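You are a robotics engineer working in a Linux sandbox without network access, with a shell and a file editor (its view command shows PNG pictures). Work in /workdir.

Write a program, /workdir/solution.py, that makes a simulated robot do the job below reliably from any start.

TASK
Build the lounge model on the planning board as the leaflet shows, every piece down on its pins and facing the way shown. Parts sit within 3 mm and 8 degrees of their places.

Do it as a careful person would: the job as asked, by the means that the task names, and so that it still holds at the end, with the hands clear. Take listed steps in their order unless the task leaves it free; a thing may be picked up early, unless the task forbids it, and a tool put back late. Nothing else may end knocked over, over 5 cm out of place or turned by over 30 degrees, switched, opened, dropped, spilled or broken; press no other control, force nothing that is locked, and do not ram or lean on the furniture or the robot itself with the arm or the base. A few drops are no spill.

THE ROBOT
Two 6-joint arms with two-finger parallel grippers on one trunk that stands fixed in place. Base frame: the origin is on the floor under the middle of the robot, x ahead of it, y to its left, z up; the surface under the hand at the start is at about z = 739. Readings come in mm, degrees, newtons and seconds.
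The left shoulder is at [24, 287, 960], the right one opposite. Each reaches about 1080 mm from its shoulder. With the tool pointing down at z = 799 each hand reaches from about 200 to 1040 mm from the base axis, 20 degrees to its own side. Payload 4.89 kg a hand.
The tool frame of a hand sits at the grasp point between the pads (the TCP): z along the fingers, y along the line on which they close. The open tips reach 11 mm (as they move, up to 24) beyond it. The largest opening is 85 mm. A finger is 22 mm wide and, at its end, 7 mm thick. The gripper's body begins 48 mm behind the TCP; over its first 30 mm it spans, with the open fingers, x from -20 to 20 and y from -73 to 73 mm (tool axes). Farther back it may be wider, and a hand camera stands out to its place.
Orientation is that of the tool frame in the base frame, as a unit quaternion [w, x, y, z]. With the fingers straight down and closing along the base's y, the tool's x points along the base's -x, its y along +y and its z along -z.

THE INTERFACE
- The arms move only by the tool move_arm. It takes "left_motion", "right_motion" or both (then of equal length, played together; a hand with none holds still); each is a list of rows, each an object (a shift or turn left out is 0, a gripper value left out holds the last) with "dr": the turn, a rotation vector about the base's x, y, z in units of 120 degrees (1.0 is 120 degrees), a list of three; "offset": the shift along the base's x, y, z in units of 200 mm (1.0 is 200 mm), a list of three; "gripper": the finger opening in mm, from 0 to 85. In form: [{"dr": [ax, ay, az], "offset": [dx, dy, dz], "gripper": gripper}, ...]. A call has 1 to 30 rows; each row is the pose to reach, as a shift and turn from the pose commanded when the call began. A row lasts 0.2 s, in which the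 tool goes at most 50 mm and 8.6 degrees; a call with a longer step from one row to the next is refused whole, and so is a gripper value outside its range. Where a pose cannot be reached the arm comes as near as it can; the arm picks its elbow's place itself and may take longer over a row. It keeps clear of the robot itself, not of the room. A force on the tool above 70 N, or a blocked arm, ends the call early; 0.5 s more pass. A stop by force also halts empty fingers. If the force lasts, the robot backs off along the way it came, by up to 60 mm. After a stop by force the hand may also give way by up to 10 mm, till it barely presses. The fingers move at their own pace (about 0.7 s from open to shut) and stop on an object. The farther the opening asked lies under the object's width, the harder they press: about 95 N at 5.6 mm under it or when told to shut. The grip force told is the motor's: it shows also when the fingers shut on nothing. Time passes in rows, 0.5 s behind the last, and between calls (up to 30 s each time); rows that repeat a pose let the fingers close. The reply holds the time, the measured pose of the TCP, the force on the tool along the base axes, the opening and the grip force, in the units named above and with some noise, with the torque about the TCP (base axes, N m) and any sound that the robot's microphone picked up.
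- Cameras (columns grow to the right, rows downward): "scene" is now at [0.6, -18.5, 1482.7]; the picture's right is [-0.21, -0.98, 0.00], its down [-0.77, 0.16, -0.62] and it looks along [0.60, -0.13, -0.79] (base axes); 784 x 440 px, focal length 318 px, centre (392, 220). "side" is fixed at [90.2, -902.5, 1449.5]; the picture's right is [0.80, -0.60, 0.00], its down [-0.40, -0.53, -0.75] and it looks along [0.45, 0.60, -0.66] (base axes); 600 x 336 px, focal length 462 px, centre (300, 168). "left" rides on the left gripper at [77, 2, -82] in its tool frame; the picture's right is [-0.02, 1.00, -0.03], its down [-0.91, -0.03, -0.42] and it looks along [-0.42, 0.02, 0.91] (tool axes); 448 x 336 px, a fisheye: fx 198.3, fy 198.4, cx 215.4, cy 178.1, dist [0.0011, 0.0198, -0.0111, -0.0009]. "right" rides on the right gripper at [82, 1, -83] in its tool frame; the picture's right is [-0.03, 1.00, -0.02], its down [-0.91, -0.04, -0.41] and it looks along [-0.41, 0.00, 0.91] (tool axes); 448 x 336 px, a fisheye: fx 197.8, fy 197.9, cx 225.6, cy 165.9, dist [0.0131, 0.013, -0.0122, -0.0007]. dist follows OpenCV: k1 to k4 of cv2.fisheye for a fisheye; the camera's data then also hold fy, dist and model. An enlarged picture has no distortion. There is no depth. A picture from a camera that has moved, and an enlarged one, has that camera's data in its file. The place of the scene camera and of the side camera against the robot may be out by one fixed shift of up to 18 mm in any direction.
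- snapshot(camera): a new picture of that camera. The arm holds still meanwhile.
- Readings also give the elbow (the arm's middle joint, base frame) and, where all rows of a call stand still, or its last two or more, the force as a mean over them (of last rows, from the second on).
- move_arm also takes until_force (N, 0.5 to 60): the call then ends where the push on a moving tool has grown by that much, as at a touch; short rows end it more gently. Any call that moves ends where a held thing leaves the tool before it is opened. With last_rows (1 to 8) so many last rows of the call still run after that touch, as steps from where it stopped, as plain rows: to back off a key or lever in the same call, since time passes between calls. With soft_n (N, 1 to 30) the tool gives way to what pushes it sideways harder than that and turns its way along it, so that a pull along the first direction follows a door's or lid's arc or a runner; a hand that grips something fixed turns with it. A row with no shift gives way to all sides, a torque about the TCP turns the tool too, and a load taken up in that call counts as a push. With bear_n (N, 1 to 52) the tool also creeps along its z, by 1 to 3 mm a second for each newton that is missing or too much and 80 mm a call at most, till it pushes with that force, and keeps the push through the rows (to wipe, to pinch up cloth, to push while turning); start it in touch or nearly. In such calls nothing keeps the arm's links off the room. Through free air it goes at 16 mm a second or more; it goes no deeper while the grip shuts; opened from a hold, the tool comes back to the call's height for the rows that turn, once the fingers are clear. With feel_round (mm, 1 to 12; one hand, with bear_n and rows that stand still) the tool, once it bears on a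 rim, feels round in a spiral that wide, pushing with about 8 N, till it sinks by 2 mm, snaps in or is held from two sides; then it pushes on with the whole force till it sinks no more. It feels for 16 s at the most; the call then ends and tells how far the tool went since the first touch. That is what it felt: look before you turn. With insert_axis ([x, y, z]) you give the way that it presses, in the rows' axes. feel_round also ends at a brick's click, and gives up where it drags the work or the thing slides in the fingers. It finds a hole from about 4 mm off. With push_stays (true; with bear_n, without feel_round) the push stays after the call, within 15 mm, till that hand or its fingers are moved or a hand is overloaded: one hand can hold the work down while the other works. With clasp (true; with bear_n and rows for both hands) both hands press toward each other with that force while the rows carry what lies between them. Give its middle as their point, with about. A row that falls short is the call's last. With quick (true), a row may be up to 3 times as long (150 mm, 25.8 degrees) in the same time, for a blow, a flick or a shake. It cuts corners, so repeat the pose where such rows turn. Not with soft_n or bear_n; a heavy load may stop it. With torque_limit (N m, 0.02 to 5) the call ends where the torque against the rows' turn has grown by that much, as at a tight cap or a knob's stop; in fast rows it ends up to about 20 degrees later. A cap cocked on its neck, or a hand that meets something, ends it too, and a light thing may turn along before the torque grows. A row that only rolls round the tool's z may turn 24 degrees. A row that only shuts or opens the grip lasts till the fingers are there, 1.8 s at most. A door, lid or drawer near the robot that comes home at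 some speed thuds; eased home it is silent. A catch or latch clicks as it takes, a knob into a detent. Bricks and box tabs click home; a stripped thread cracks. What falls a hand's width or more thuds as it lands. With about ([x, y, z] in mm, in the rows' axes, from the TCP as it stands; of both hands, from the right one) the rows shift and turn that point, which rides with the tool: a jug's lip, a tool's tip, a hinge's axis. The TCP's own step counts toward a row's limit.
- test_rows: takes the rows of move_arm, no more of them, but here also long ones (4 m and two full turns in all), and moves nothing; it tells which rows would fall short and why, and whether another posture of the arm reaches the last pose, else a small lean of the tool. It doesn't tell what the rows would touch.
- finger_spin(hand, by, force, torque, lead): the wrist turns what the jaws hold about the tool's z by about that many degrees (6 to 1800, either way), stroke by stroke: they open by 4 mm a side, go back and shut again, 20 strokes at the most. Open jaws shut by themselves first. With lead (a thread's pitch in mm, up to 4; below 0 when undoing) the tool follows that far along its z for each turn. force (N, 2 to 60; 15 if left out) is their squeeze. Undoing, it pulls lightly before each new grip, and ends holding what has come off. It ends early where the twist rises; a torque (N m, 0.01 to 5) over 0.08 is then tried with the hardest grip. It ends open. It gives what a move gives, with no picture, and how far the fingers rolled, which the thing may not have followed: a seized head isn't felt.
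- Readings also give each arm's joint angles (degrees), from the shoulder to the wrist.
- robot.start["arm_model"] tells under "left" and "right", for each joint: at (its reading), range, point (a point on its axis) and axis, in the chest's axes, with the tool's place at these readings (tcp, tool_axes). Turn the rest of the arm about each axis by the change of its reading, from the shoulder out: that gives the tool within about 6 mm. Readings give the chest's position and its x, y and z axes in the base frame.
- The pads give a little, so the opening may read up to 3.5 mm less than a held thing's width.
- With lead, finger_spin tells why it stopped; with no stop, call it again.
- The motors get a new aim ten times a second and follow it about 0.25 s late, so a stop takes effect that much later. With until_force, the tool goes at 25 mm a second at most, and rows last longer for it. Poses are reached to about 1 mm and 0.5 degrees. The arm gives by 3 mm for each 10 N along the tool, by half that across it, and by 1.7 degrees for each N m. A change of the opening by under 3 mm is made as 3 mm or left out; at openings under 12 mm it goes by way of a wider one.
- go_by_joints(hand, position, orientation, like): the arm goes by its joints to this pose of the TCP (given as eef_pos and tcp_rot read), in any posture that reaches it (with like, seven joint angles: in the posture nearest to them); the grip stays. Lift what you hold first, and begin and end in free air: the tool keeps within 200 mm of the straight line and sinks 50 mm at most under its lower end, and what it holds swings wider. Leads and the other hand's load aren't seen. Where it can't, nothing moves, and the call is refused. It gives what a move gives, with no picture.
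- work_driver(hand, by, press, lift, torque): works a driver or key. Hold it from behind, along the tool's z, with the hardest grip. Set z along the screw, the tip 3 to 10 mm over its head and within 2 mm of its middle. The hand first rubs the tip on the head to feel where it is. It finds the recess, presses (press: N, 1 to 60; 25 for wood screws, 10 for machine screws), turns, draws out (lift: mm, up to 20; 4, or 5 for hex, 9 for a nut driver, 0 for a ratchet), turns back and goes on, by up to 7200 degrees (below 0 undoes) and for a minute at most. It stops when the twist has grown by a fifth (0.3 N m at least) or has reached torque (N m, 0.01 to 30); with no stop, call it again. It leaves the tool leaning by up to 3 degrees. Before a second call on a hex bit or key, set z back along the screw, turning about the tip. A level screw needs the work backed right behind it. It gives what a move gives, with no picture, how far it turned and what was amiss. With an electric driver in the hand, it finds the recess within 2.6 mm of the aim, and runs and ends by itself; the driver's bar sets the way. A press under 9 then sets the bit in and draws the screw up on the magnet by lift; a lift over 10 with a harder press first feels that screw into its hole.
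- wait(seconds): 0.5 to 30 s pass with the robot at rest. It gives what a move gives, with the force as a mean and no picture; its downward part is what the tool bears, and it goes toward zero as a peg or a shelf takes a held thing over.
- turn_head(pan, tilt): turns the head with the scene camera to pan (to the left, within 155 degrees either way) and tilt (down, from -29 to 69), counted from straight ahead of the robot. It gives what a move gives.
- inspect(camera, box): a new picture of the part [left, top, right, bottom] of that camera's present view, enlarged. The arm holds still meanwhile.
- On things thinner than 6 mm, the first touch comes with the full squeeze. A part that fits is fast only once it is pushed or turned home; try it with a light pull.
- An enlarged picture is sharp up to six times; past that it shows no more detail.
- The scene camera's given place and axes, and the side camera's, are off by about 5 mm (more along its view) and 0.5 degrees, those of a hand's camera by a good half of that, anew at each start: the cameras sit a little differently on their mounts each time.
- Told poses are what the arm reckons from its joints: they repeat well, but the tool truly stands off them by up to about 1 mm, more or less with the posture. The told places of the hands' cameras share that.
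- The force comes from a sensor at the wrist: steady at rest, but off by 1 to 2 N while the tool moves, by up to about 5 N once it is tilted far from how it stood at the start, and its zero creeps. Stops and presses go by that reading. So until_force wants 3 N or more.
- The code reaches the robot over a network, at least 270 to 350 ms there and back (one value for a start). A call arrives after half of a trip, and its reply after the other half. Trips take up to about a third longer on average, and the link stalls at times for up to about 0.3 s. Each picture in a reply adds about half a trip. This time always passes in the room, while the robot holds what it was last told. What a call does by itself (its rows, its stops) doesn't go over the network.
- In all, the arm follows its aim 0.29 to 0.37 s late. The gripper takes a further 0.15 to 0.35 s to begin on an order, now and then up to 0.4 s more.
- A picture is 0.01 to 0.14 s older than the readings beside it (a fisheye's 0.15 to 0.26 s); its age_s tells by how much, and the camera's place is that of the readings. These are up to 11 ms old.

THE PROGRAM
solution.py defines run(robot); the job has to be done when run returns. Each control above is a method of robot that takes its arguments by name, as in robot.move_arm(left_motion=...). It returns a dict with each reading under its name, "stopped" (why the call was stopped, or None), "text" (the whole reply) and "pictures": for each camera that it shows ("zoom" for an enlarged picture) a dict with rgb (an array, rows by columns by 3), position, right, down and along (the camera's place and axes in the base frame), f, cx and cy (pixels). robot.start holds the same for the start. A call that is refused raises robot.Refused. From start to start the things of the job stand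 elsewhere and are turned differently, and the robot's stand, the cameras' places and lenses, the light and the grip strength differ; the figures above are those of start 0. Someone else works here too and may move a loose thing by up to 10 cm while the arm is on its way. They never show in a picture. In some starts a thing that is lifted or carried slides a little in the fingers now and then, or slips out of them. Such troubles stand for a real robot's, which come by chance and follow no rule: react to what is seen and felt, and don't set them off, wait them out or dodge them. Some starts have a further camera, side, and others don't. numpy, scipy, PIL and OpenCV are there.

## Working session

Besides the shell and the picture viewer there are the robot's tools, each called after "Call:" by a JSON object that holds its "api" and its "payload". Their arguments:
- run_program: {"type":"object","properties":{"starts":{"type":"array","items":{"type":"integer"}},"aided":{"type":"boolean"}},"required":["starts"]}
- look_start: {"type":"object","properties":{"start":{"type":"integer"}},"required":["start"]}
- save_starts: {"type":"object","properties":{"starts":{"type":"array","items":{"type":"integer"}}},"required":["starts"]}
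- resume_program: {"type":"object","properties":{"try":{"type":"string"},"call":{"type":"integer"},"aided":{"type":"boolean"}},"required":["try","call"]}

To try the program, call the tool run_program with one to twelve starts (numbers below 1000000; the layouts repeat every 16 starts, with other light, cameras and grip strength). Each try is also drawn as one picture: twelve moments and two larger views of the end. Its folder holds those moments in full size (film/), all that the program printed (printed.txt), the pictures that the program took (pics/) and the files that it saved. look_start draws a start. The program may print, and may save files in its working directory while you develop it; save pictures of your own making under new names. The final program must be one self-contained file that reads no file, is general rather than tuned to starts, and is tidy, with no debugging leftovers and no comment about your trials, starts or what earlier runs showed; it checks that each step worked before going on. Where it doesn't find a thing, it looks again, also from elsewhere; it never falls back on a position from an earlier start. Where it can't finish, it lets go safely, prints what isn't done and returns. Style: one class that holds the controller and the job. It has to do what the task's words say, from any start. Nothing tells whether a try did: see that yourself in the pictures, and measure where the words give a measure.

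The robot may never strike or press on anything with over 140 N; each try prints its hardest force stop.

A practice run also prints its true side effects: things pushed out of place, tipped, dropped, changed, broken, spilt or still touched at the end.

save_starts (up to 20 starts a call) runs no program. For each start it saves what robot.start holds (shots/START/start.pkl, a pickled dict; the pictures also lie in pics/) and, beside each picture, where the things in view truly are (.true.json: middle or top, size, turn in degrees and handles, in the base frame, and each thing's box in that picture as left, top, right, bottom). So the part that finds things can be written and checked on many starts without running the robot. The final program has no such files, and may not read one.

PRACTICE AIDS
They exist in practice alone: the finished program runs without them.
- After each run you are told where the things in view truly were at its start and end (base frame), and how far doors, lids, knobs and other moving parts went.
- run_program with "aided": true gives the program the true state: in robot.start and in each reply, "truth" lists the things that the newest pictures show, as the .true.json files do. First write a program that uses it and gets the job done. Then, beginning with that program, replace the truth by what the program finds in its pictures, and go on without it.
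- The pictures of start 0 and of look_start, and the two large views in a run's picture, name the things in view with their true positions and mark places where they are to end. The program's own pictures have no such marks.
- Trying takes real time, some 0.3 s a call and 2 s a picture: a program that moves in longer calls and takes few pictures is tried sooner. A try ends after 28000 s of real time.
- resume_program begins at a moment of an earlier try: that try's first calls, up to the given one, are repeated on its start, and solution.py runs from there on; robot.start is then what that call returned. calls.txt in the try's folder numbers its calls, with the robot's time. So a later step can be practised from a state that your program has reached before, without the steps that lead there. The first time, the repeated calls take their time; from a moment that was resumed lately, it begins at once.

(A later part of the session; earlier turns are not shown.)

View /workdir/pics/a.png

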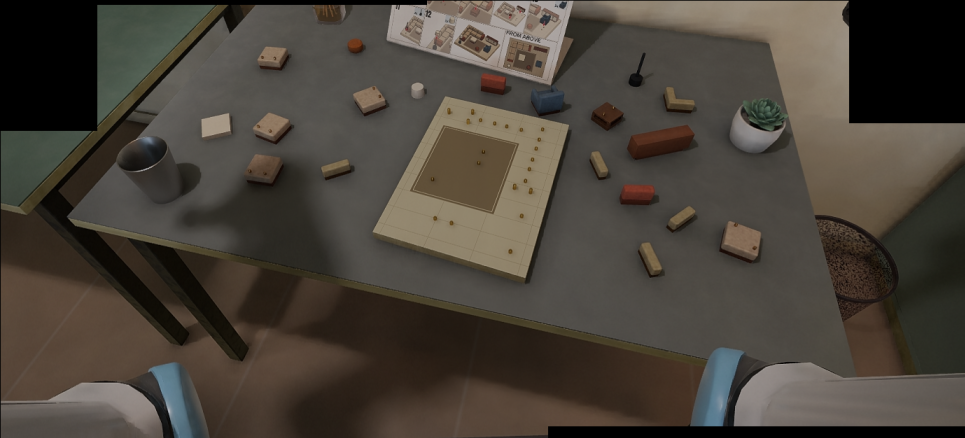

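```bash
cd /workdir && ls -la . src dev runs && cat src/p1_geom.py src/p2_kit.py
```

```text
.:
total 56
drwxr-xr-x  8 agent agent 4096 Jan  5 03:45 .
drwxr-xr-x 22 root  root  4096 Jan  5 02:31 ..
drwxr-xr-x  2 agent agent 4096 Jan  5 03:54 dev
-rw-r--r--  1 agent agent  571 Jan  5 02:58 dump.py
-rw-r--r--  1 agent agent  814 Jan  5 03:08 dump2.py
-rw-r--r--  1 agent agent  512 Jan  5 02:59 mont.py
drwxr-xr-x  2 agent agent 4096 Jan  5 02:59 pics
drwxr-xr-x 15 agent agent 4096 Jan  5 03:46 runs
drwxr-xr-x 38 agent agent 4096 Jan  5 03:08 shots
-rw-r--r--  1 agent agent 7193 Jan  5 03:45 solution.py
drwxr-xr-x  2 agent agent 4096 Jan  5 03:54 src
drwxr-xr-x  3 agent agent 4096 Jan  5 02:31 start0

dev:
total 56
drwxr-xr-x 2 agent agent 4096 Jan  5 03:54 .
drwxr-xr-x 8 agent agent 4096 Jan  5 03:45 ..
-rw-r--r-- 1 agent agent 5019 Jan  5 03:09 base.py
-rw-r--r-- 1 agent agent 2199 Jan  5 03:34 cal0.py
-rw-r--r-- 1 agent agent 5445 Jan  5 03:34 cal006.pkl
-rw-r--r-- 1 agent agent  651 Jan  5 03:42 ld.py
-rw-r--r-- 1 agent agent  457 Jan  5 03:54 lib.py
-rw-r--r-- 1 agent agent 5865 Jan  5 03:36 shape.py
-rw-r--r-- 1 agent agent  846 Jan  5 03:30 t1.py
-rw-r--r-- 1 agent agent  929 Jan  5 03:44 t2.py
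-rw-r--r-- 1 agent agent 1421 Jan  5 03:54 t3.py

runs:
total 60
drwxr-xr-x 15 agent agent 4096 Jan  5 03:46 .
drwxr-xr-x  8 agent agent 4096 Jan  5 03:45 ..
drwxr-xr-x  4 agent agent 4096 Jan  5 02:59 002_start0
drwxr-xr-x  4 agent agent 4096 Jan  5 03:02 003_start0
drwxr-xr-x  4 agent agent 4096 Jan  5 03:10 005_start100
drwxr-xr-x  4 agent agent 4096 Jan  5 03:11 005_start101
drwxr-xr-x  4 agent agent 4096 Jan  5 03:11 005_start102
drwxr-xr-x  4 agent agent 4096 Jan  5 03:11 005_start103
drwxr-xr-x  4 agent agent 4096 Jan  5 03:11 005_start96
drwxr-xr-x  4 agent agent 4096 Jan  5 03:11 005_start97
drwxr-xr-x  4 agent agent 4096 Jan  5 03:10 005_start98
drwxr-xr-x  4 agent agent 4096 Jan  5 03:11 005_start99
drwxr-xr-x  4 agent agent 4096 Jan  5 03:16 006_start0
drwxr-xr-x  4 agent agent 4096 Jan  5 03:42 007_start0
drwxr-xr-x  4 agent agent 4096 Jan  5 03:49 008_start0

src:
total 40
drwxr-xr-x 2 agent agent 4096 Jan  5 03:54 .
drwxr-xr-x 8 agent agent 4096 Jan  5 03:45 ..
-rw-r--r-- 1 agent agent 6175 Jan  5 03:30 p1_geom.py
-rw-r--r-- 1 agent agent 6300 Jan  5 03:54 p2_kit.py
-rw-r--r-- 1 agent agent 7824 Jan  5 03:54 p3_edges.py
-rw-r--r-- 1 agent agent 5265 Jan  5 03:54 p4_board.py
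"""Builds the lounge model on its planning board, in the order of the leaflet.

Lengths are in mm and angles in degrees. A pose is a 4 x 4 matrix. Every thing is
described as a few convex solids, which serve for finding it in pictures and for
keeping the hands clear of it.
"""
import itertools
from types import SimpleNamespace as Record

import cv2
import numpy as np
from scipy import ndimage
from scipy.optimize import least_squares
from scipy.spatial import ConvexHull
from scipy.spatial.transform import Rotation

# ------------------------------------------------------------------------- geometry

X, Y, Z = np.eye(3)


def unit(v):
    v = np.asarray(v, float)
    return v / np.maximum(np.linalg.norm(v, axis=-1, keepdims=True), 1e-9)


def make_pose(place=(0, 0, 0), turn=(0, 0, 0)):
    """The pose with this origin and this rotation vector."""
    pose = np.eye(4)
    pose[:3, :3] = cv2.Rodrigues(np.radians(np.asarray(turn, float)))[0]
    pose[:3, 3] = place
    return pose


def turn_between(first, second):
    """The rotation vector that takes the first pose's axes to the second's."""
    return Rotation.from_matrix(second[:3, :3] @ first[:3, :3].T).as_rotvec(degrees=True)


def moved(pose, shift=(0, 0, 0), turn=(0, 0, 0)):
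    """The pose shifted, and turned about its own origin, along the outer axes."""
    new = make_pose(pose[:3, 3] + shift, turn)
    new[:3, :3] = new[:3, :3] @ pose[:3, :3]
    return new


def apply(pose, points):
    return np.asarray(points, float) @ pose[:3, :3].T + pose[:3, 3]


def heading(pose):
    return np.degrees(np.arctan2(pose[1, 0], pose[0, 0]))


def angle_between(a, b):
    return np.degrees(np.arccos(np.clip(unit(a) @ unit(b), -1, 1)))


def solid(stuff, points):
    """The convex hull of the points, made of the named stuff."""
    points = np.asarray(points, float)
    hull = ConvexHull(points)
    points = points[hull.vertices]
    middle = (points.min(0) + points.max(0)) / 2
    return Record(stuff=stuff, points=points, planes=np.unique(hull.equations.round(5), axis=0),
                  middle=middle, radius=np.linalg.norm(points - middle, axis=1).max())


def block(stuff, xs, ys, zs, rounding=0.0):
    """A box between these limits, with rounded edges."""
    spans = [(low + rounding, high - rounding) for low, high in (xs, ys, zs)]
    corners = np.array(list(itertools.product(*spans)), float)
    if rounding:
        a, b = np.radians(np.mgrid[0:360:30, -90:91:30].reshape(2, -1))
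        ball = np.stack([np.cos(a) * np.cos(b), np.sin(a) * np.cos(b), np.sin(b)], 1)
        corners = np.unique((corners[:, None] + rounding * ball).reshape(-1, 3).round(6), axis=0)
    return solid(stuff, corners)


def turned(stuff, profile, at=(0, 0, 0), sides=20):
    """An upright round solid; the profile lists (radius, height)."""
    angles = np.linspace(0, 2 * np.pi, sides, endpoint=False)
    rings = [(r * np.cos(a), r * np.sin(a), z) for r, z in profile for a in angles]
    return solid(stuff, np.array(rings) + at)


def first_hits(origin, rays, bodies):
    """For each ray the number of the first solid that it meets, counted through all
    bodies, or -1. A body is a pair of a list of solids and a pose."""
    depth = np.full(len(rays), np.inf)
    hits = np.full(len(rays), -1)
    numbers = itertools.count()
    for solids, pose in bodies:
        back = np.linalg.inv(pose)
        start, ways = apply(back, origin), rays @ back[:3, :3].T
        directions = unit(ways)
        for part, number in zip(solids, numbers):
            gap = part.middle - start
            near = np.flatnonzero(gap @ gap - (directions @ gap) ** 2 < part.radius ** 2)
            if not len(near):
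                continue
            rate = ways[near] @ part.planes[:, :3].T + 1e-12
            cut = -(part.planes[:, :3] @ start + part.planes[:, 3]) / rate
            enter = np.where(rate < 0, cut, 0).max(1)
            leave = np.where(rate > 0, cut, np.inf).min(1)
            met = (enter < leave) & (enter < depth[near])
            depth[near[met]] = enter[met]
            hits[near[met]] = number
    return hits


# -------------------------------------------------------------------------- pictures

# Tones are the logarithms of brightness, of red over green and of green over blue, so a step
# in tone does not depend on the light.
TO_TONES = np.array([[1 / 3, 2, 0], [1 / 3, -2, 2], [1 / 3, 0, -2]], np.float32)
BLACK_LEVEL = 14


def make_view(picture):
    """A picture with its camera: told is the camera's pose as given, pose as corrected.
    Screens are bodies that stand in the way."""
    told = np.eye(4)
    told[:3] = np.array([picture[k] for k in ("right", "down", "along", "position")], float).T
    told[:3, :3] = Rotation.from_matrix(told[:3, :3]).as_matrix()
    image = np.asarray(picture["rgb"], np.float32) + BLACK_LEVEL
    return Record(image=image, told=told, pose=told, f=picture["f"], screens=[],
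                  centre=np.array([picture["cx"], picture["cy"]]) - 0.5,
                  size=np.array(image.shape[1::-1]))


def project(view, points, camera=None):
    camera = view.pose if camera is None else camera
    local = (points - camera[:3, 3]) @ camera[:3, :3]
    return view.centre + view.f * local[..., :2] / np.maximum(local[..., 2:], 1.0)


def rays_through(view, pixels):
    flat = (np.asarray(pixels, float) - view.centre) / view.f
    return np.concatenate([flat, np.ones_like(flat[..., :1])], -1) @ view.pose[:3, :3].T


def on_level(view, pixels, height):
    """The points at this height that the pixels show."""
    rays = rays_through(view, pixels)
    return view.pose[:3, 3] + rays * (height - view.pose[2, 3]) / np.minimum(rays[..., 2:], -0.01)


def in_picture(view, pixels, margin=2):
    return ((pixels >= margin) & (pixels <= view.size - 1 - margin)).all(-1)


def pixel_size(view, point):
    return max((point - view.pose[:3, 3]) @ view.pose[:3, 2], 20.0) / view.f


def read_image(image, pixels):
    """The image at a two-dimensional array of pixel positions."""
    return cv2.remap(image, np.clip(pixels, -9, 9999).astype(np.float32), None, cv2.INTER_LINEAR,
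                     borderMode=cv2.BORDER_REPLICATE)


# --------------------------------------------------------------------------- the kit

# Sizes are those of the drawing; the kit's true scale is measured on the board.
# The board's origin is the middle of its top, with x to the right and y to the back as the
# leaflet's plan shows it. A piece's origin is the middle of its foot, and it faces -y.
BOARD = ((-170, 170), (-125, 125))
RUG = ((-91.5, 75.1), (-100, 47.3))
BOARD_THICKNESS = 20
PIN_HEIGHT = 7

# The leaflet's steps: piece, place, turn, and the number of the step that it stands on.
PLAN = [
    ("corner seat", (-125, 80, 0), 0, None),
    ("seat", (-73.5, 80, 0), 0, None),
    ("seat", (-22, 80, 0), 0, None),
    ("seat", (-125, 28.5, 0), 90, None),
    ("seat", (-125, -23, 0), 90, None),
    ("armrest", (12.5, 80, 0), 90, None),
    ("armrest", (-125, -57.5, 0), 0, None),
    ("corner backrest", (-125, 80, 25), 0, 0),
    ("backrest", (-73.5, 97.5, 25), 0, 1),
    ("backrest", (-22, 97.5, 25), 0, 2),
    ("backrest", (-142.5, 28.5, 25), 90, 3),
    ("backrest", (-142.5, -23, 25), 90, 4),
    ("table frame", (-35, -8, 0), 0, None),
    ("table top", (-35, -8, 23), 0, 12),
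    ("pouffe", (40, -72, 0), 0, None),
    ("sideboard", (100, 92, 0), 0, None),
    ("armchair", (115, -25, 0), -90, None),
    ("lamp stand", (-126, -102, 0), 0, None),
    ("lamp shade", (-126, -102, 66), 0, 17),
]

# The tone of each stuff against the table's.
TONES = {
    "table": (0, 0, 0), "board": (0.7, 0.15, 0.4), "rug": (0.2, 0.3, 0.45),
    "fabric": (0.5, 0.25, 0.55), "cream": (0.55, 0.1, 0.3), "blue": (0.0, -0.5, -0.45),
    "plinth": (-0.6, 0.7, 0.55), "wood": (-0.3, 0.8, 0.55), "rust": (-0.2, 1.1, 0.8),
    "black": (-0.8, 0, -0.1), "brass": (0, 0.7, 1.6),
}


def pin(x, y, z, height=PIN_HEIGHT):
    return turned("brass", [(2.45, 0), (2.45, height - 3), (0.8, height - 0.5)], (x, y, z), 10)


def slab(stuff, half_x, half_y, bottom, top, rounding=0.0):
    return block(stuff, (-half_x, half_x), (-half_y, half_y), (bottom, top), rounding)


def drawings():
    """For each kind of piece: its solids; how many turns about its axis leave it looking the
    same (0 if it is round); the x of its holes and how deep its pins go; and its holds, each
    the middle and the half sizes of a box and the axes along which the fingers may close on it."""
    def kind(solids, alike, holds, holes=(-14, 14), depth=PIN_HEIGHT):
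        return Record(solids=solids, alike=alike, holds=holds, holes=holes, depth=depth)

    seat = [slab("plinth", 24, 24, 0, 8), slab("fabric", 25, 25, 8, 25, 3.5)]
    seat_holds = [((0, 0, 15), (25, 25, 10), "xy")]
    return {
        "corner seat": kind(seat + [pin(-17.5, -14, 25), pin(14, 17.5, 25)], 1, seat_holds),
        "seat": kind(seat + [pin(-14, 17.5, 25), pin(14, 17.5, 25)], 1, seat_holds),
        "armrest": kind([slab("rust", 24, 7, 0, 13), slab("rust", 25, 8, 13, 38, 3.5)], 2,
                        [((0, 0, 25), (25, 8, 13), "xy"), ((0, 0, 32), (25, 8, 6), "y")], depth=12),
        "corner backrest": kind([block("plinth", (-24, 23.5), (11, 24), (0, 7)),
                                 block("plinth", (-24, -11), (-23.5, 24), (0, 7)),
                                 block("fabric", (-25, 24.5), (10, 25), (7, 25), 3.5),
                                 block("fabric", (-25, -10), (-24.5, 25), (7, 25), 3.5)], 1,
                                [((6, 17.5, 15), (16, 7.5, 10), "y"), ((-17.5, -6, 15), (7.5, 16, 10), "x")]),
        "backrest": kind([slab("plinth", 23.5, 6.5, 0, 7), slab("fabric", 24.5, 7.5, 7, 25, 3.5)], 2,
                         [((0, 0, 15), (24.5, 7.5, 10), "xy")]),
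        "table frame": kind([slab("wood", 21, 21, 0, 23), pin(-14, 0, 23), pin(14, 0, 23)], 2,
                            [((0, 0, 11.5), (21, 21, 11.5), "xy")]),
        "table top": kind([slab("cream", 26, 26, 0, 10, 0.8)], 4, [((0, 0, 5), (26, 26, 5), "xy")]),
        "pouffe": kind([turned("rust", [(14, 0), (16.6, 3), (16.6, 16.6), (13, 20.2)])], 0,
                       [((0, 0, 10), (16.6, 16.6, 10), "y")], holes=(0,)),
        "sideboard": kind([slab("plinth", 52, 10.5, 0, 9), slab("wood", 55.9, 13, 9, 44),
                           block("cream", (-53, 53), (-14.1, -12), (11, 42.5))], 1,
                          [((0, 0, 28), (56, 13, 16), "y")], holes=(-35, 35)),
        "armchair": kind([slab("plinth", 22, 22, 0, 8),
                          block("blue", (-25, 25), (12, 24), (8, 52), 3.5),
                          block("blue", (-25, -16), (-23, 24), (8, 37), 3.5),
                          block("blue", (16, 25), (-23, 24), (8, 37), 3.5),
                          block("blue", (-20, 20), (-24, 24), (8, 25), 3.5)], 1,
                         [((0, 0, 24), (25, 23, 14), "x"), ((0, 0, 17), (16, 24, 8), "y")]),
        "lamp stand": kind([turned("black", [(13, 0), (13, 16)]),
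                            turned("black", [(3, 16), (3, 76.5), (1.4, 78)])], 0,
                           [((0, 0, 38), (3, 3, 30), "y")], holes=(0,), depth=14),
        "lamp shade": kind([turned("cream", [(14, 0), (12, 20)])], 0,
                           [((0, 0, 10), (13.2, 13.2, 10), "y")], holes=(0,), depth=12),
    }


def resized(solids, scale):
    return [solid(part.stuff, part.points * scale) for part in solids]


def make_board(scale):
    """The board's solids: the plate, the rug printed on it and the pins."""
    kinds = drawings()
    pins = [pin(*apply(make_pose(place, turn * Z), x * X), kinds[name].depth)
            for name, place, turn, base in PLAN if base is None for x in kinds[name].holes]
    plate = [block("board", *BOARD, (-BOARD_THICKNESS, 0)), block("rug", *RUG, (0, 0.05))]
    return resized(plate + pins, scale)


def make_kit(scale):
    """The kinds of pieces at their true size."""
    kit = drawings()
    for name, kind in kit.items():
        kind.name, kind.depth = name, kind.depth * scale
        kind.solids = resized(kind.solids, scale)
        kind.points = np.concatenate([part.points for part in kind.solids])
        kind.middle = (kind.points.min(0) + kind.points.max(0)) / 2
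        kind.radius = np.linalg.norm(kind.points - kind.middle, axis=1).max()
        kind.holds = [(np.multiply(middle, scale), np.multiply(half, scale), axes)
                      for middle, half, axes in kind.holds]
    return kit
```

```bash
cd /workdir && cat src/p3_edges.py src/p4_board.py && cat dev/base.py dev/ld.py dev/lib.py dev/t3.py
```

```text
# ---------------------------------------------------------------- fitting by outlines

CLEAR_STEP = 0.3  # a step in tone of this size counts as a full edge


def outline(view, body, around, spacing, ground):
    """Points on the visible outlines of a body's solids, each with its outward normal in
    the picture and the step in tone expected there. Ground is the stuff behind it all."""
    solids, pose = body
    points, normals, owners = [], [], []
    for number, part in enumerate(solids):
        pixels = project(view, apply(pose, part.points))
        ring = cv2.convexHull(pixels.astype(np.float32), returnPoints=False)[:, 0]
        sides = part.points[np.roll(ring, -1)] - part.points[ring]
        steps = pixels[np.roll(ring, -1)] - pixels[ring]
        lengths = np.linalg.norm(steps, axis=1) * pixel_size(view, apply(pose, part.middle))
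        ends = np.r_[0, np.cumsum(np.minimum(lengths, np.linalg.norm(sides, axis=1)) + 1e-6)]
        count = max(int(ends[-1] / spacing), 8)
        along = np.interp((np.arange(count) + 0.5) / count * ends[-1], ends, np.arange(len(ends)))
        side = along.astype(int)
        points.append(part.points[ring][side] + sides[side] * (along - side)[:, None])
        normals.append(unit(steps[side][:, ::-1] * [1, -1]))
        owners.append(np.full(count, number))
    points, normals, owners = map(np.concatenate, (points, normals, owners))
    pixels = project(view, apply(pose, points))
    bodies = [body, *around, *view.screens]
    stuffs = np.array([part.stuff for parts, _ in bodies for part in parts] + [ground])
    aside = normals * max(1.2, 0.6 / pixel_size(view, pose[:3, 3]))
    inner, outer = first_hits(view.pose[:3, 3], rays_through(
        view, np.r_[pixels - aside, pixels + aside]), bodies).reshape(2, -1)
    edged = (stuffs[outer] != stuffs[owners]) & ((inner == owners) | (inner >= len(solids)))
    keep = edged & (inner == owners) & (stuffs[outer] != "hand") & in_picture(view, pixels)
    tones = np.array([TONES.get(stuff, (np.nan,) * 3) for stuff in stuffs])
    return Record(view=view, points=points[keep], pixels=pixels[keep], normals=normals[keep],
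                  stuffs=stuffs[owners[keep]], owners=owners[keep], seen=keep.sum() / max(edged.sum(), 1),
                  expected=np.nan_to_num(tones[inner] - tones[outer])[keep],
                  grain=pixel_size(view, pose[:3, 3]))


def scan_edges(line, reach):
    """Adds to an outline how strong an edge lies at each offset along its normals."""
    blur = np.clip(0.08 * reach / line.grain, 1.0, 3.0)
    half = int(reach / line.grain + 2 * blur + 4)
    line.offsets = np.arange(-half, half + 1)
    if not len(line.points):
        line.strength = np.zeros((0, len(line.offsets)))
        return line
    across = line.pixels[:, None] + line.normals[:, None] * line.offsets[:, None]
    along = (line.normals[:, ::-1] * [1, -1])[:, None]
    colours = np.mean([read_image(line.view.image, across + k * along) for k in (-1.5, 0, 1.5)], 0)
    slopes = ndimage.gaussian_filter1d(colours, blur, axis=1, order=1, mode="nearest")
    levels = ndimage.gaussian_filter1d(colours, 4 * blur, axis=1, mode="nearest")
    steps = -3.2 * blur * slopes / levels @ TO_TONES
    size = np.linalg.norm(steps, axis=2)
    fitting = np.einsum("nkc,nc->nk", steps, unit(line.expected))
    known = np.linalg.norm(line.expected, axis=1, keepdims=True) > 0.45
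    line.strength = np.where(known, np.maximum(1.3 * fitting - 0.3 * size, 0), size)
    return line


def pick_edges(line, reach):
    """Adds to an outline the edge that each point most likely belongs to, with a weight."""
    strength = scan_edges(line, reach).strength
    before, here, after = strength[:, :-2], strength[:, 1:-1], strength[:, 2:]
    nearness = np.exp(-0.5 * (line.offsets[1:-1] / max(0.7 * reach / line.grain, 1.5)) ** 2)
    peaks = here * nearness * ((here >= before) & (here > after))
    best = np.arange(len(peaks)), peaks.argmax(1)
    bend = np.maximum(2 * here[best] - before[best] - after[best], 1e-6)
    fraction = np.clip((after[best] - before[best]) / (2 * bend), -1, 1)
    line.targets = line.pixels + line.normals * (line.offsets[best[1] + 1] + fraction)[:, None]
    line.weights = np.clip((peaks[best] - 0.04) / (CLEAR_STEP - 0.1), 0, 1)
    return line


def edge_gaps(line, pose, camera=None):
    """How far, in pixels, the outline at this pose lies from its edges."""
    pixels = project(line.view, apply(pose, line.points), camera)
    return ((pixels - line.targets) * line.normals).sum(1)


def close_gaps(gaps, lines, reach, values, leeway):
    """Adjusts the values so that gaps(values), one array for each outline, become small.
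    Stray edges count little, and each value is drawn to zero according to its leeway."""
    weights = np.concatenate([line.weights for line in lines])
    scatter = np.concatenate([np.full(len(line.weights), max(0.7, 0.15 * reach / line.grain))
                              for line in lines])
    errors = np.concatenate(gaps(values)) / scatter
    slopes = np.stack([(np.concatenate(gaps(values + 0.01 * step)) / scatter - errors) / 0.01
                       for step in np.eye(len(values))], 1)
    pull = np.asarray(leeway, float) ** -2
    change = np.zeros(len(values))
    for slack in (6, 4, 3, 2, 1.5, 1, 1, 1):
        weighted = slopes.T * weights / (1 + ((errors + slopes @ change) / slack) ** 2)
        change = -np.linalg.solve(weighted @ slopes + np.diag(pull), weighted @ errors + pull * values)
    return values + change


def edge_support(line, pose):
    """For each point of the outline, from 0 to 1, how well an edge bears it out."""
    return line.weights * (np.abs(edge_gaps(line, pose)) < max(1.2, 0.6 / line.grain))


ON_TABLE = (20, 20, 0, 0, 0, 20)  # leeway of a thing that can only slide and turn where it stands


def fit_pose(views, solids, pose, reaches, leeway=ON_TABLE, around=(), ground="table",
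             spacing=2.0, axes=np.eye(3)):
    """Moves a body till its outline lies on the edges in the views, looking for them within each
    of the reaches in turn. Leeway tells how far it may shift along and turn about the axes."""
    free = np.flatnonzero(leeway)

    def posed(values):
        change = np.zeros(6)
        change[free] = values
        return moved(pose, axes @ change[:3], axes @ change[3:])

    values = np.zeros(len(free))
    for reach in reaches:
        lines = [pick_edges(outline(view, (solids, posed(values)), around, spacing, ground), reach)
                 for view in views]
        values = close_gaps(lambda v: [edge_gaps(line, posed(v)) for line in lines], lines, reach,
                            values, np.take(leeway, free))
    support = np.concatenate([edge_support(line, posed(values)) for line in lines])
    return Record(pose=posed(values), support=support.sum() / max(len(support), 8),
                  seen=max(line.seen for line in lines), lines=lines)


def sweep_pose(view, solids, pose, reach, swing, around=(), ground="table", spacing=2.0):
    """The best match of a body's outline among all its level shifts and turns within these limits."""
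    line = scan_edges(outline(view, (solids, pose), around, spacing, ground), 1.5 * reach)
    if not len(line.points):
        return pose
    line.targets = line.pixels
    rates = np.array([edge_gaps(line, moved(pose, *step)) for step in ((X,), (Y,), (0 * Z, Z))])
    shifts = np.linspace(-reach, reach, 21)
    trials = np.array(list(itertools.product(shifts, shifts, np.unique(np.linspace(-swing, swing, 9)))))
    columns = np.clip(np.rint(trials @ rates).astype(int) - line.offsets[0], 0, len(line.offsets) - 1)
    scores = np.tanh(line.strength / CLEAR_STEP)[np.arange(len(line.points)), columns].sum(1)
    x, y, turn = trials[scores.argmax()]
    return moved(pose, (x, y, 0), turn * Z)


# ------------------------------------------------------- the board and the cameras


def find_board(view, near, span, turns, scales):
    """Searches a view for the light plate with the darker rug, within span of a point at the
    level of its top. Returns the match (up to 1) and the board's pose with its apparent scale."""
    cell = 3.0
    border = int(BOARD[0][1] * max(scales) / cell) + 2
    inner = int(span / cell)
    axis = np.arange(-inner - border, inner + border + 1) * cell
    grid = np.stack(np.meshgrid(axis, axis, 0, indexing="ij"), -1)[:, :, 0]
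    light = cv2.GaussianBlur(np.log(view.image.mean(2)), None, 0.5 * cell / pixel_size(view, near))

    def window(sums, i, j):
        return sums[border + i:border + i + 2 * inner + 1, border + j:border + j + 2 * inner + 1]

    best = (-1, None)
    for turn in turns:
        frame = make_pose(near, turn * Z)
        pixels = project(view, apply(frame, grid))
        flat = cv2.GaussianBlur(read_image(light, pixels), None, 0.8)
        rise_x, rise_y = (np.clip(slope / 0.06, -1, 1) * in_picture(view, pixels) for slope in np.gradient(flat))
        rise_x, rise_y = rise_x.cumsum(1), rise_y.cumsum(0)
        for scale in scales:
            total, length = 0, 0
            for limits, sign in ((BOARD, 1), (RUG, -1.5)):
                (x0, x1), (y0, y1) = np.rint(np.multiply(limits, scale / cell)).astype(int)
                both = rise_x + rise_y
                total += sign * (window(both, x0, y1) + window(both, x1, y0)
                                 - window(both, x0, y0) - window(both, x1, y1))
                length += 2 * abs(sign) * (x1 - x0 + y1 - y0)
            i, j = np.unravel_index(total.argmax(), total.shape)
            if total[i, j] / length > best[0]:
                pose = frame @ make_pose(grid[border + i, border + j]) @ np.diag([scale] * 3 + [1])
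                best = (total[i, j] / length, pose)
    return best


def scale_of(pose):
    return np.linalg.norm(pose[:3, 0])


def stretched(pose, values):
    """A pose that holds a scale, changed by a shift, a turn and a growth in percent."""
    return moved(pose, values[:3], values[3] * Z) @ np.diag([1 + values[4] / 100] * 3 + [1])


def trace_board(view, plate, guess):
    """The plate's outline on its edges in one view, and the pose and scale that put it there."""
    values = np.zeros(5)
    for reach in (9, 6, 3):
        line = pick_edges(outline(view, (plate, stretched(guess, values)), (), 5, "table"), reach)
        values = close_gaps(lambda v: [edge_gaps(line, stretched(guess, v))], [line], reach, values,
                            (20, 20, 0.01, 5, 5))
    return line, stretched(guess, values)


def calibrate(lines, plate, guess):
    """From the plate's outlines in several views: the board's pose with its scale, how each
    camera truly sits on its mount, and how well each view agrees with that."""
    views = [line.view for line in lines]
    cameras = sorted({view.camera for view in views})
    leeway = [40, 40, 15, 10, 10]
    for camera in cameras:
        leeway += [12] * 3 + [0.5] * 3 if camera == "scene" else [3] * 3 + [0.3] * 3
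    shared = len(leeway)
    leeway += [0.25] * 3 * len(views)  # an arm stands a little off its told pose

    def mounts(values):
        return {camera: make_pose(*change) for camera, change in zip(cameras, values[5:shared].reshape(-1, 2, 3))}

    def poses(values):
        mount = mounts(values)
        return [moved(view.told @ mount[view.camera], shift)
                for view, shift in zip(views, values[shared:].reshape(-1, 3))]

    def gaps(values):
        board = stretched(guess, values)
        return [edge_gaps(line, board, pose) for line, pose in zip(lines, poses(values))]

    values = np.zeros(len(leeway))
    for reach in (40, 10, 3):
        values = close_gaps(gaps, lines, reach, values, leeway)
    for reach in (3, 1.5):
        for view, pose in zip(views, poses(values)):
            view.pose = pose
        lines = [pick_edges(outline(view, (plate, stretched(guess, values)), (), 5, "table"), reach)
                 for view in views]
        values = close_gaps(gaps, lines, reach, values, leeway)
    for view, pose in zip(views, poses(values)):
        view.pose = pose
    board = stretched(guess, values)
    return board, mounts(values), [edge_support(line, board).sum() / max(len(line.points), 30) for line in lines]


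def stitch(views):
    """One view from enlarged pictures of a camera that stood still. Where none shows, it is black."""
    f = min(view.f for view in views)
    low = np.min([-view.centre * f / view.f for view in views], 0)
    high = np.max([(view.size - view.centre) * f / view.f for view in views], 0)
    size = (high - low).astype(int)
    grid = np.stack(np.meshgrid(*map(np.arange, size)), -1) + low
    total, weight = 0, 0
    for view in views:
        pixels = grid * view.f / f + view.centre
        share = np.clip(np.minimum(pixels, view.size - 1 - pixels).min(-1), 0, 40)[..., None].astype(np.float32)
        total, weight = total + share * read_image(view.image, pixels), weight + share
    image = np.maximum(total / (weight + 1e-6), BLACK_LEVEL)
    return Record(**{**vars(views[0]), "image": image, "f": f, "centre": -low, "size": size})


import time, pickle
import numpy as np, cv2
from scipy.spatial.transform import Rotation as Rot
SIDE={'left':1,'right':-1}
def unit(v): return v/np.linalg.norm(v)
def rot(axis,deg): return Rot.from_rotvec(unit(np.array(axis,float))*deg,degrees=True).as_matrix()
def down(yaw,tilt=0):
    return rot([0,0,1],yaw)@np.diag([-1.,1,-1])@rot([0,1,0],tilt)
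def wrist(h,P,z):
    W=P-242*z; d=W[:2]-[60,420*SIDE[h]]; r=np.linalg.norm(d)
    phi=np.arctan2(d[1],d[0])+np.arcsin(np.clip(SIDE[h]*134/r,-1,1))
    u=np.array([np.cos(phi),np.sin(phi),0]); n=np.array([-u[1],u[0],0])
    a=unit(np.cross(z,n)); q=W-100*a-[60,420*SIDE[h],960]
    return a,np.hypot(q@u,q[2])
def roll_of(h,P,R):
    a,_=wrist(h,P,R[:,2]); return np.degrees(np.arctan2(R[:,0]@np.cross(R[:,2],a),-R[:,0]@a))
def orient(h,P,z,roll):
    a,_=wrist(h,P,z); x=-a*np.cos(np.radians(roll))+np.cross(z,a)*np.sin(np.radians(roll))
    return np.stack([x,np.cross(z,x),z],1)
def ok(h,P,R): return 250<wrist(h,np.array(P,float),R[:,2])[1]<808 and abs(roll_of(h,np.array(P,float),R))<170
def proj(p,X):
    X=np.atleast_2d(X)-p['position']
    c=np.stack([X@p['right'],X@p['down'],X@p['along']],-1)
    if p.get('model')=='fisheye':
        r=np.hypot(c[:,0],c[:,1]); th=np.arctan2(r,c[:,2]); k=p['dist']
        d=th*(1+k[0]*th**2+k[1]*th**4+k[2]*th**6+k[3]*th**8)/np.maximum(r,1e-9)
        return np.stack([p['cx']+p['f']*c[:,0]*d,p['cy']+p['fy']*c[:,1]*d],-1)
    return np.stack([p['cx']+p['f']*c[:,0]/c[:,2],p['cy']+p['f']*c[:,1]/c[:,2]],-1)
class B:
    def __init__(s,robot):
        s.r=robot; s.last=robot.start; s.cam={}; s.log=[]; s.cmd={}; s.v=True
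        s.scene=robot.start['pictures'].get('scene')
        for h in('left','right'):
            p=robot.start['pictures'].get(h) or robot.snapshot(camera=h)['pictures'][h]; P,R=s.pose(h)
            s.cmd[h]=(P,R)
            s.cam[h]=dict(p,position=R.T@(p['position']-P),right=R.T@p['right'],down=R.T@p['down'],along=R.T@p['along'])
    def pose(s,h):
        q=s.last[h+'_tcp_rot']
        return np.array(s.last[h+'_eef_pos'],float),Rot.from_quat([q[1],q[2],q[3],q[0]]).as_matrix()
    def go(s,h,P=None,R=None,g=None,step=40,hold=0,**kw):
        P0,R0=s.cmd[h]
        P=P0 if P is None else np.array(P,float); R=R0 if R is None else R
        r0,r1=roll_of(h,P0,R0),roll_of(h,P,R)
        n=int(max(1,np.ceil(np.linalg.norm(P-P0)/step)))
        while 1:
            path=[(P0+(P-P0)*t,orient(h,P0+(P-P0)*t,unit(R0[:,2]*(1-t)+R[:,2]*t),r0+(r1-r0)*t)) for t in np.linspace(0,1,n+1)]
            m=max(Rot.from_matrix(a[1]@b[1].T).magnitude() for a,b in zip(path,path[1:]))
            if np.degrees(m)<8.3: break
            n=max(n+1,int(n*np.degrees(m)/8.3))
        path=path[1:]+[path[-1]]*hold
        t=time.time(); c=s.last['clock']
        for i in range(0,len(path),30):
            P0,R0=s.cmd[h]
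            rows=[dict(offset=((p-P0)/200).tolist(),dr=(Rot.from_matrix(r@R0.T).as_rotvec(degrees=True)/120).tolist(),**({} if g is None else dict(gripper=float(g)))) for p,r in path[i:i+30]]
            s.last=s.r.move_arm(**{h+'_motion':rows},**kw)
            s.cmd[h]=path[i:i+30][-1]
            if s.last['stopped']: s.cmd[h]=s.pose(h); break
        P1,R1=s.pose(h)
        extra={k:v for k,v in s.last.items() if not k.startswith(('left_','right_','chest','head','left joints','right joints')) and k not in('stopped','text','clock','truth','pictures')}
        if s.v or s.last['stopped']: print(h,'to',P.round(1),'err',(P1-P).round(2),Rot.from_matrix(R1@R.T).as_rotvec(degrees=True).round(2),'F',s.last[h+'_wrist_force'],'w',s.last[h+'_grip_width'],s.last[h+'_grasp_force'],s.last['stopped'],extra or '','j7 %.0f %.0f'%(r1,s.last[h+'_joint angles'][6]),'dt %.1f real %.1f'%(s.last['clock']-c,time.time()-t))
        return s.last
    def keep(s,h,p,tag,r):
        P,R=s.pose(h if h in s.cam else 'left')
        q=dict(p); q['rgb']=cv2.imencode('.png',p['rgb'])[1]
        s.log.append(dict(tag=tag,hand=h,pic=q,P=P,R=R,truth=r.get('truth'),read={k:v for k,v in s.last.items() if k not in('pictures','text','arm_model','truth')}))
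        return p
    def zoom(s,h,X,half,tag=''):
        X=np.array(X,float)
        if h=='scene':
            c=s.scene; u=proj(c,X)[0]; w=half*c['f']/((X-c['position'])@c['along']); W,H=784,440; wx=w*W/H
        else:
            P,R=s.pose(h); c=s.cam[h]; Y=R.T@(X-P)
            u=proj(c,Y)[0]; w=wx=c['f']*np.arctan(half/np.linalg.norm(Y-c['position'])); W,H=448,336
        r=s.r.inspect(camera=h,box=[max(0,float(u[0]-wx)),max(0,float(u[1]-w)),min(W,float(u[0]+wx)),min(H,float(u[1]+w))])
        return s.keep(h,r['pictures']['zoom'],tag,r)
    def snap(s,h,tag=''):
        r=s.r.snapshot(camera=h)
        if h=='scene': s.scene=r['pictures'][h]
        return s.keep(h,r['pictures'][h],tag,r)
    def park(s,h):
        P,R=s.cmd[h]
        if P[2]<1000: s.go(h,[min(P[0],700),P[1],1050])
        s.go(h,[430,450*SIDE[h],1200],down(0))
    def save(s): pickle.dump(dict(log=s.log,truth=s.r.start.get('truth')),open('log.pkl','wb'))
import pickle,cv2,numpy as np
def load(run):
    d=pickle.load(open(f'/workdir/runs/{run}/log.pkl','rb'))
    for e in d['log']: e['pic']['rgb']=cv2.imdecode(e['pic']['rgb'],1)
    return d
def sheet(L,cols,size,out='a',gain=1.3):
    if np.isscalar(size): size=(size,size)
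    L=[cv2.resize(np.clip(i*gain,0,255).astype(np.uint8),size,interpolation=cv2.INTER_AREA) for i in L]
    while len(L)%cols: L.append(L[0]*0)
    cv2.imwrite(f'/workdir/pics/{out}.png',np.vstack([np.hstack(L[i:i+cols]) for i in range(0,len(L),cols)])[...,::-1])
def last(start):
    import glob
    return sorted(glob.glob(f'/workdir/runs/*start{start}'))[-1].split('/')[-1]
import glob,time,sys
for _f in sorted(glob.glob('/workdir/src/p*.py')): exec(compile(open(_f).read(),_f,'exec'))
from ld import *
np.set_printoptions(suppress=True,linewidth=200,formatter={'float':'{:6.2f}'.format})
def rgb(v): return np.clip(v.image-BLACK_LEVEL,0,255).astype(np.uint8)
def draw(im,v,body,col=(0,255,0),r=10,sp=2):
    l=outline(v,body,[],sp,'table')
    for u in l.pixels: cv2.circle(im,(int(u[0]*16),int(u[1]*16)),r,col,-1,cv2.LINE_AA,4)
from lib import *
plate=make_board(1)[:2]
def fingers(e):
    w=e['read'][e['hand']+'_grip_width']/2; T=np.eye(4); T[:3,:3]=e['R']; T[:3,3]=e['P']
    return [([block('hand',(-17,17),sorted((s*(w-5),s*(w+20))),(-60,18)) for s in(1,-1)],T)]
for st in range(96,104):
    d=load(f'005_start{st}'); tb=d['truth'][0]; V=[]
    for e in d['log']:
        v=make_view(e['pic']); v.camera=e['hand']; v.tag=e['tag']; V.append(v)
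        if e['hand']!='scene': v.screens=fingers(e)
    t=time.time()
    m,g=find_board(V[0],np.array([680,0,760.]),450,np.arange(0,360,2.5),np.arange(.87,1.16,.025))
    l,g=trace_board(V[0],plate,g); t1=time.time()-t; L=[]; ms=[m]
    for v in V[1:]:
        if v.tag=='tile': continue
        m,p=find_board(v,g[:3,3],70,heading(g)+np.arange(-3,3.1,1.5),scale_of(g)*np.arange(.86,1.15,.015)); ms.append(m)
        L.append(trace_board(v,plate,p)[0])
    B,M,sup=calibrate(L,plate,g)
    print(st,tb['centre'][:2],tb['foot_top_z'][0],tb['yaw'],tb['size'][:2],'|',B[:2,3],'%.1f %.1f %.1f %.1f'%(B[2,3]-20*scale_of(B),heading(B),340*scale_of(B),250*scale_of(B)),'%.2f %.2f %.2f'%(ms[0],min(ms),min(sup)),'%.1f %.1f'%(t1,time.time()-t))
    T=[v for v in V if v.tag=='tile']
    for v in T: v.pose=v.told@M['scene']
    pickle.dump((stitch(T),B,d['truth']),open(f'/tmp/pan{st}.pkl','wb'))
cv2.imwrite('../pics/a.png',cv2.resize(rgb(stitch(T)),None,fx=.7,fy=.7,interpolation=cv2.INTER_AREA)[...,::-1])
```

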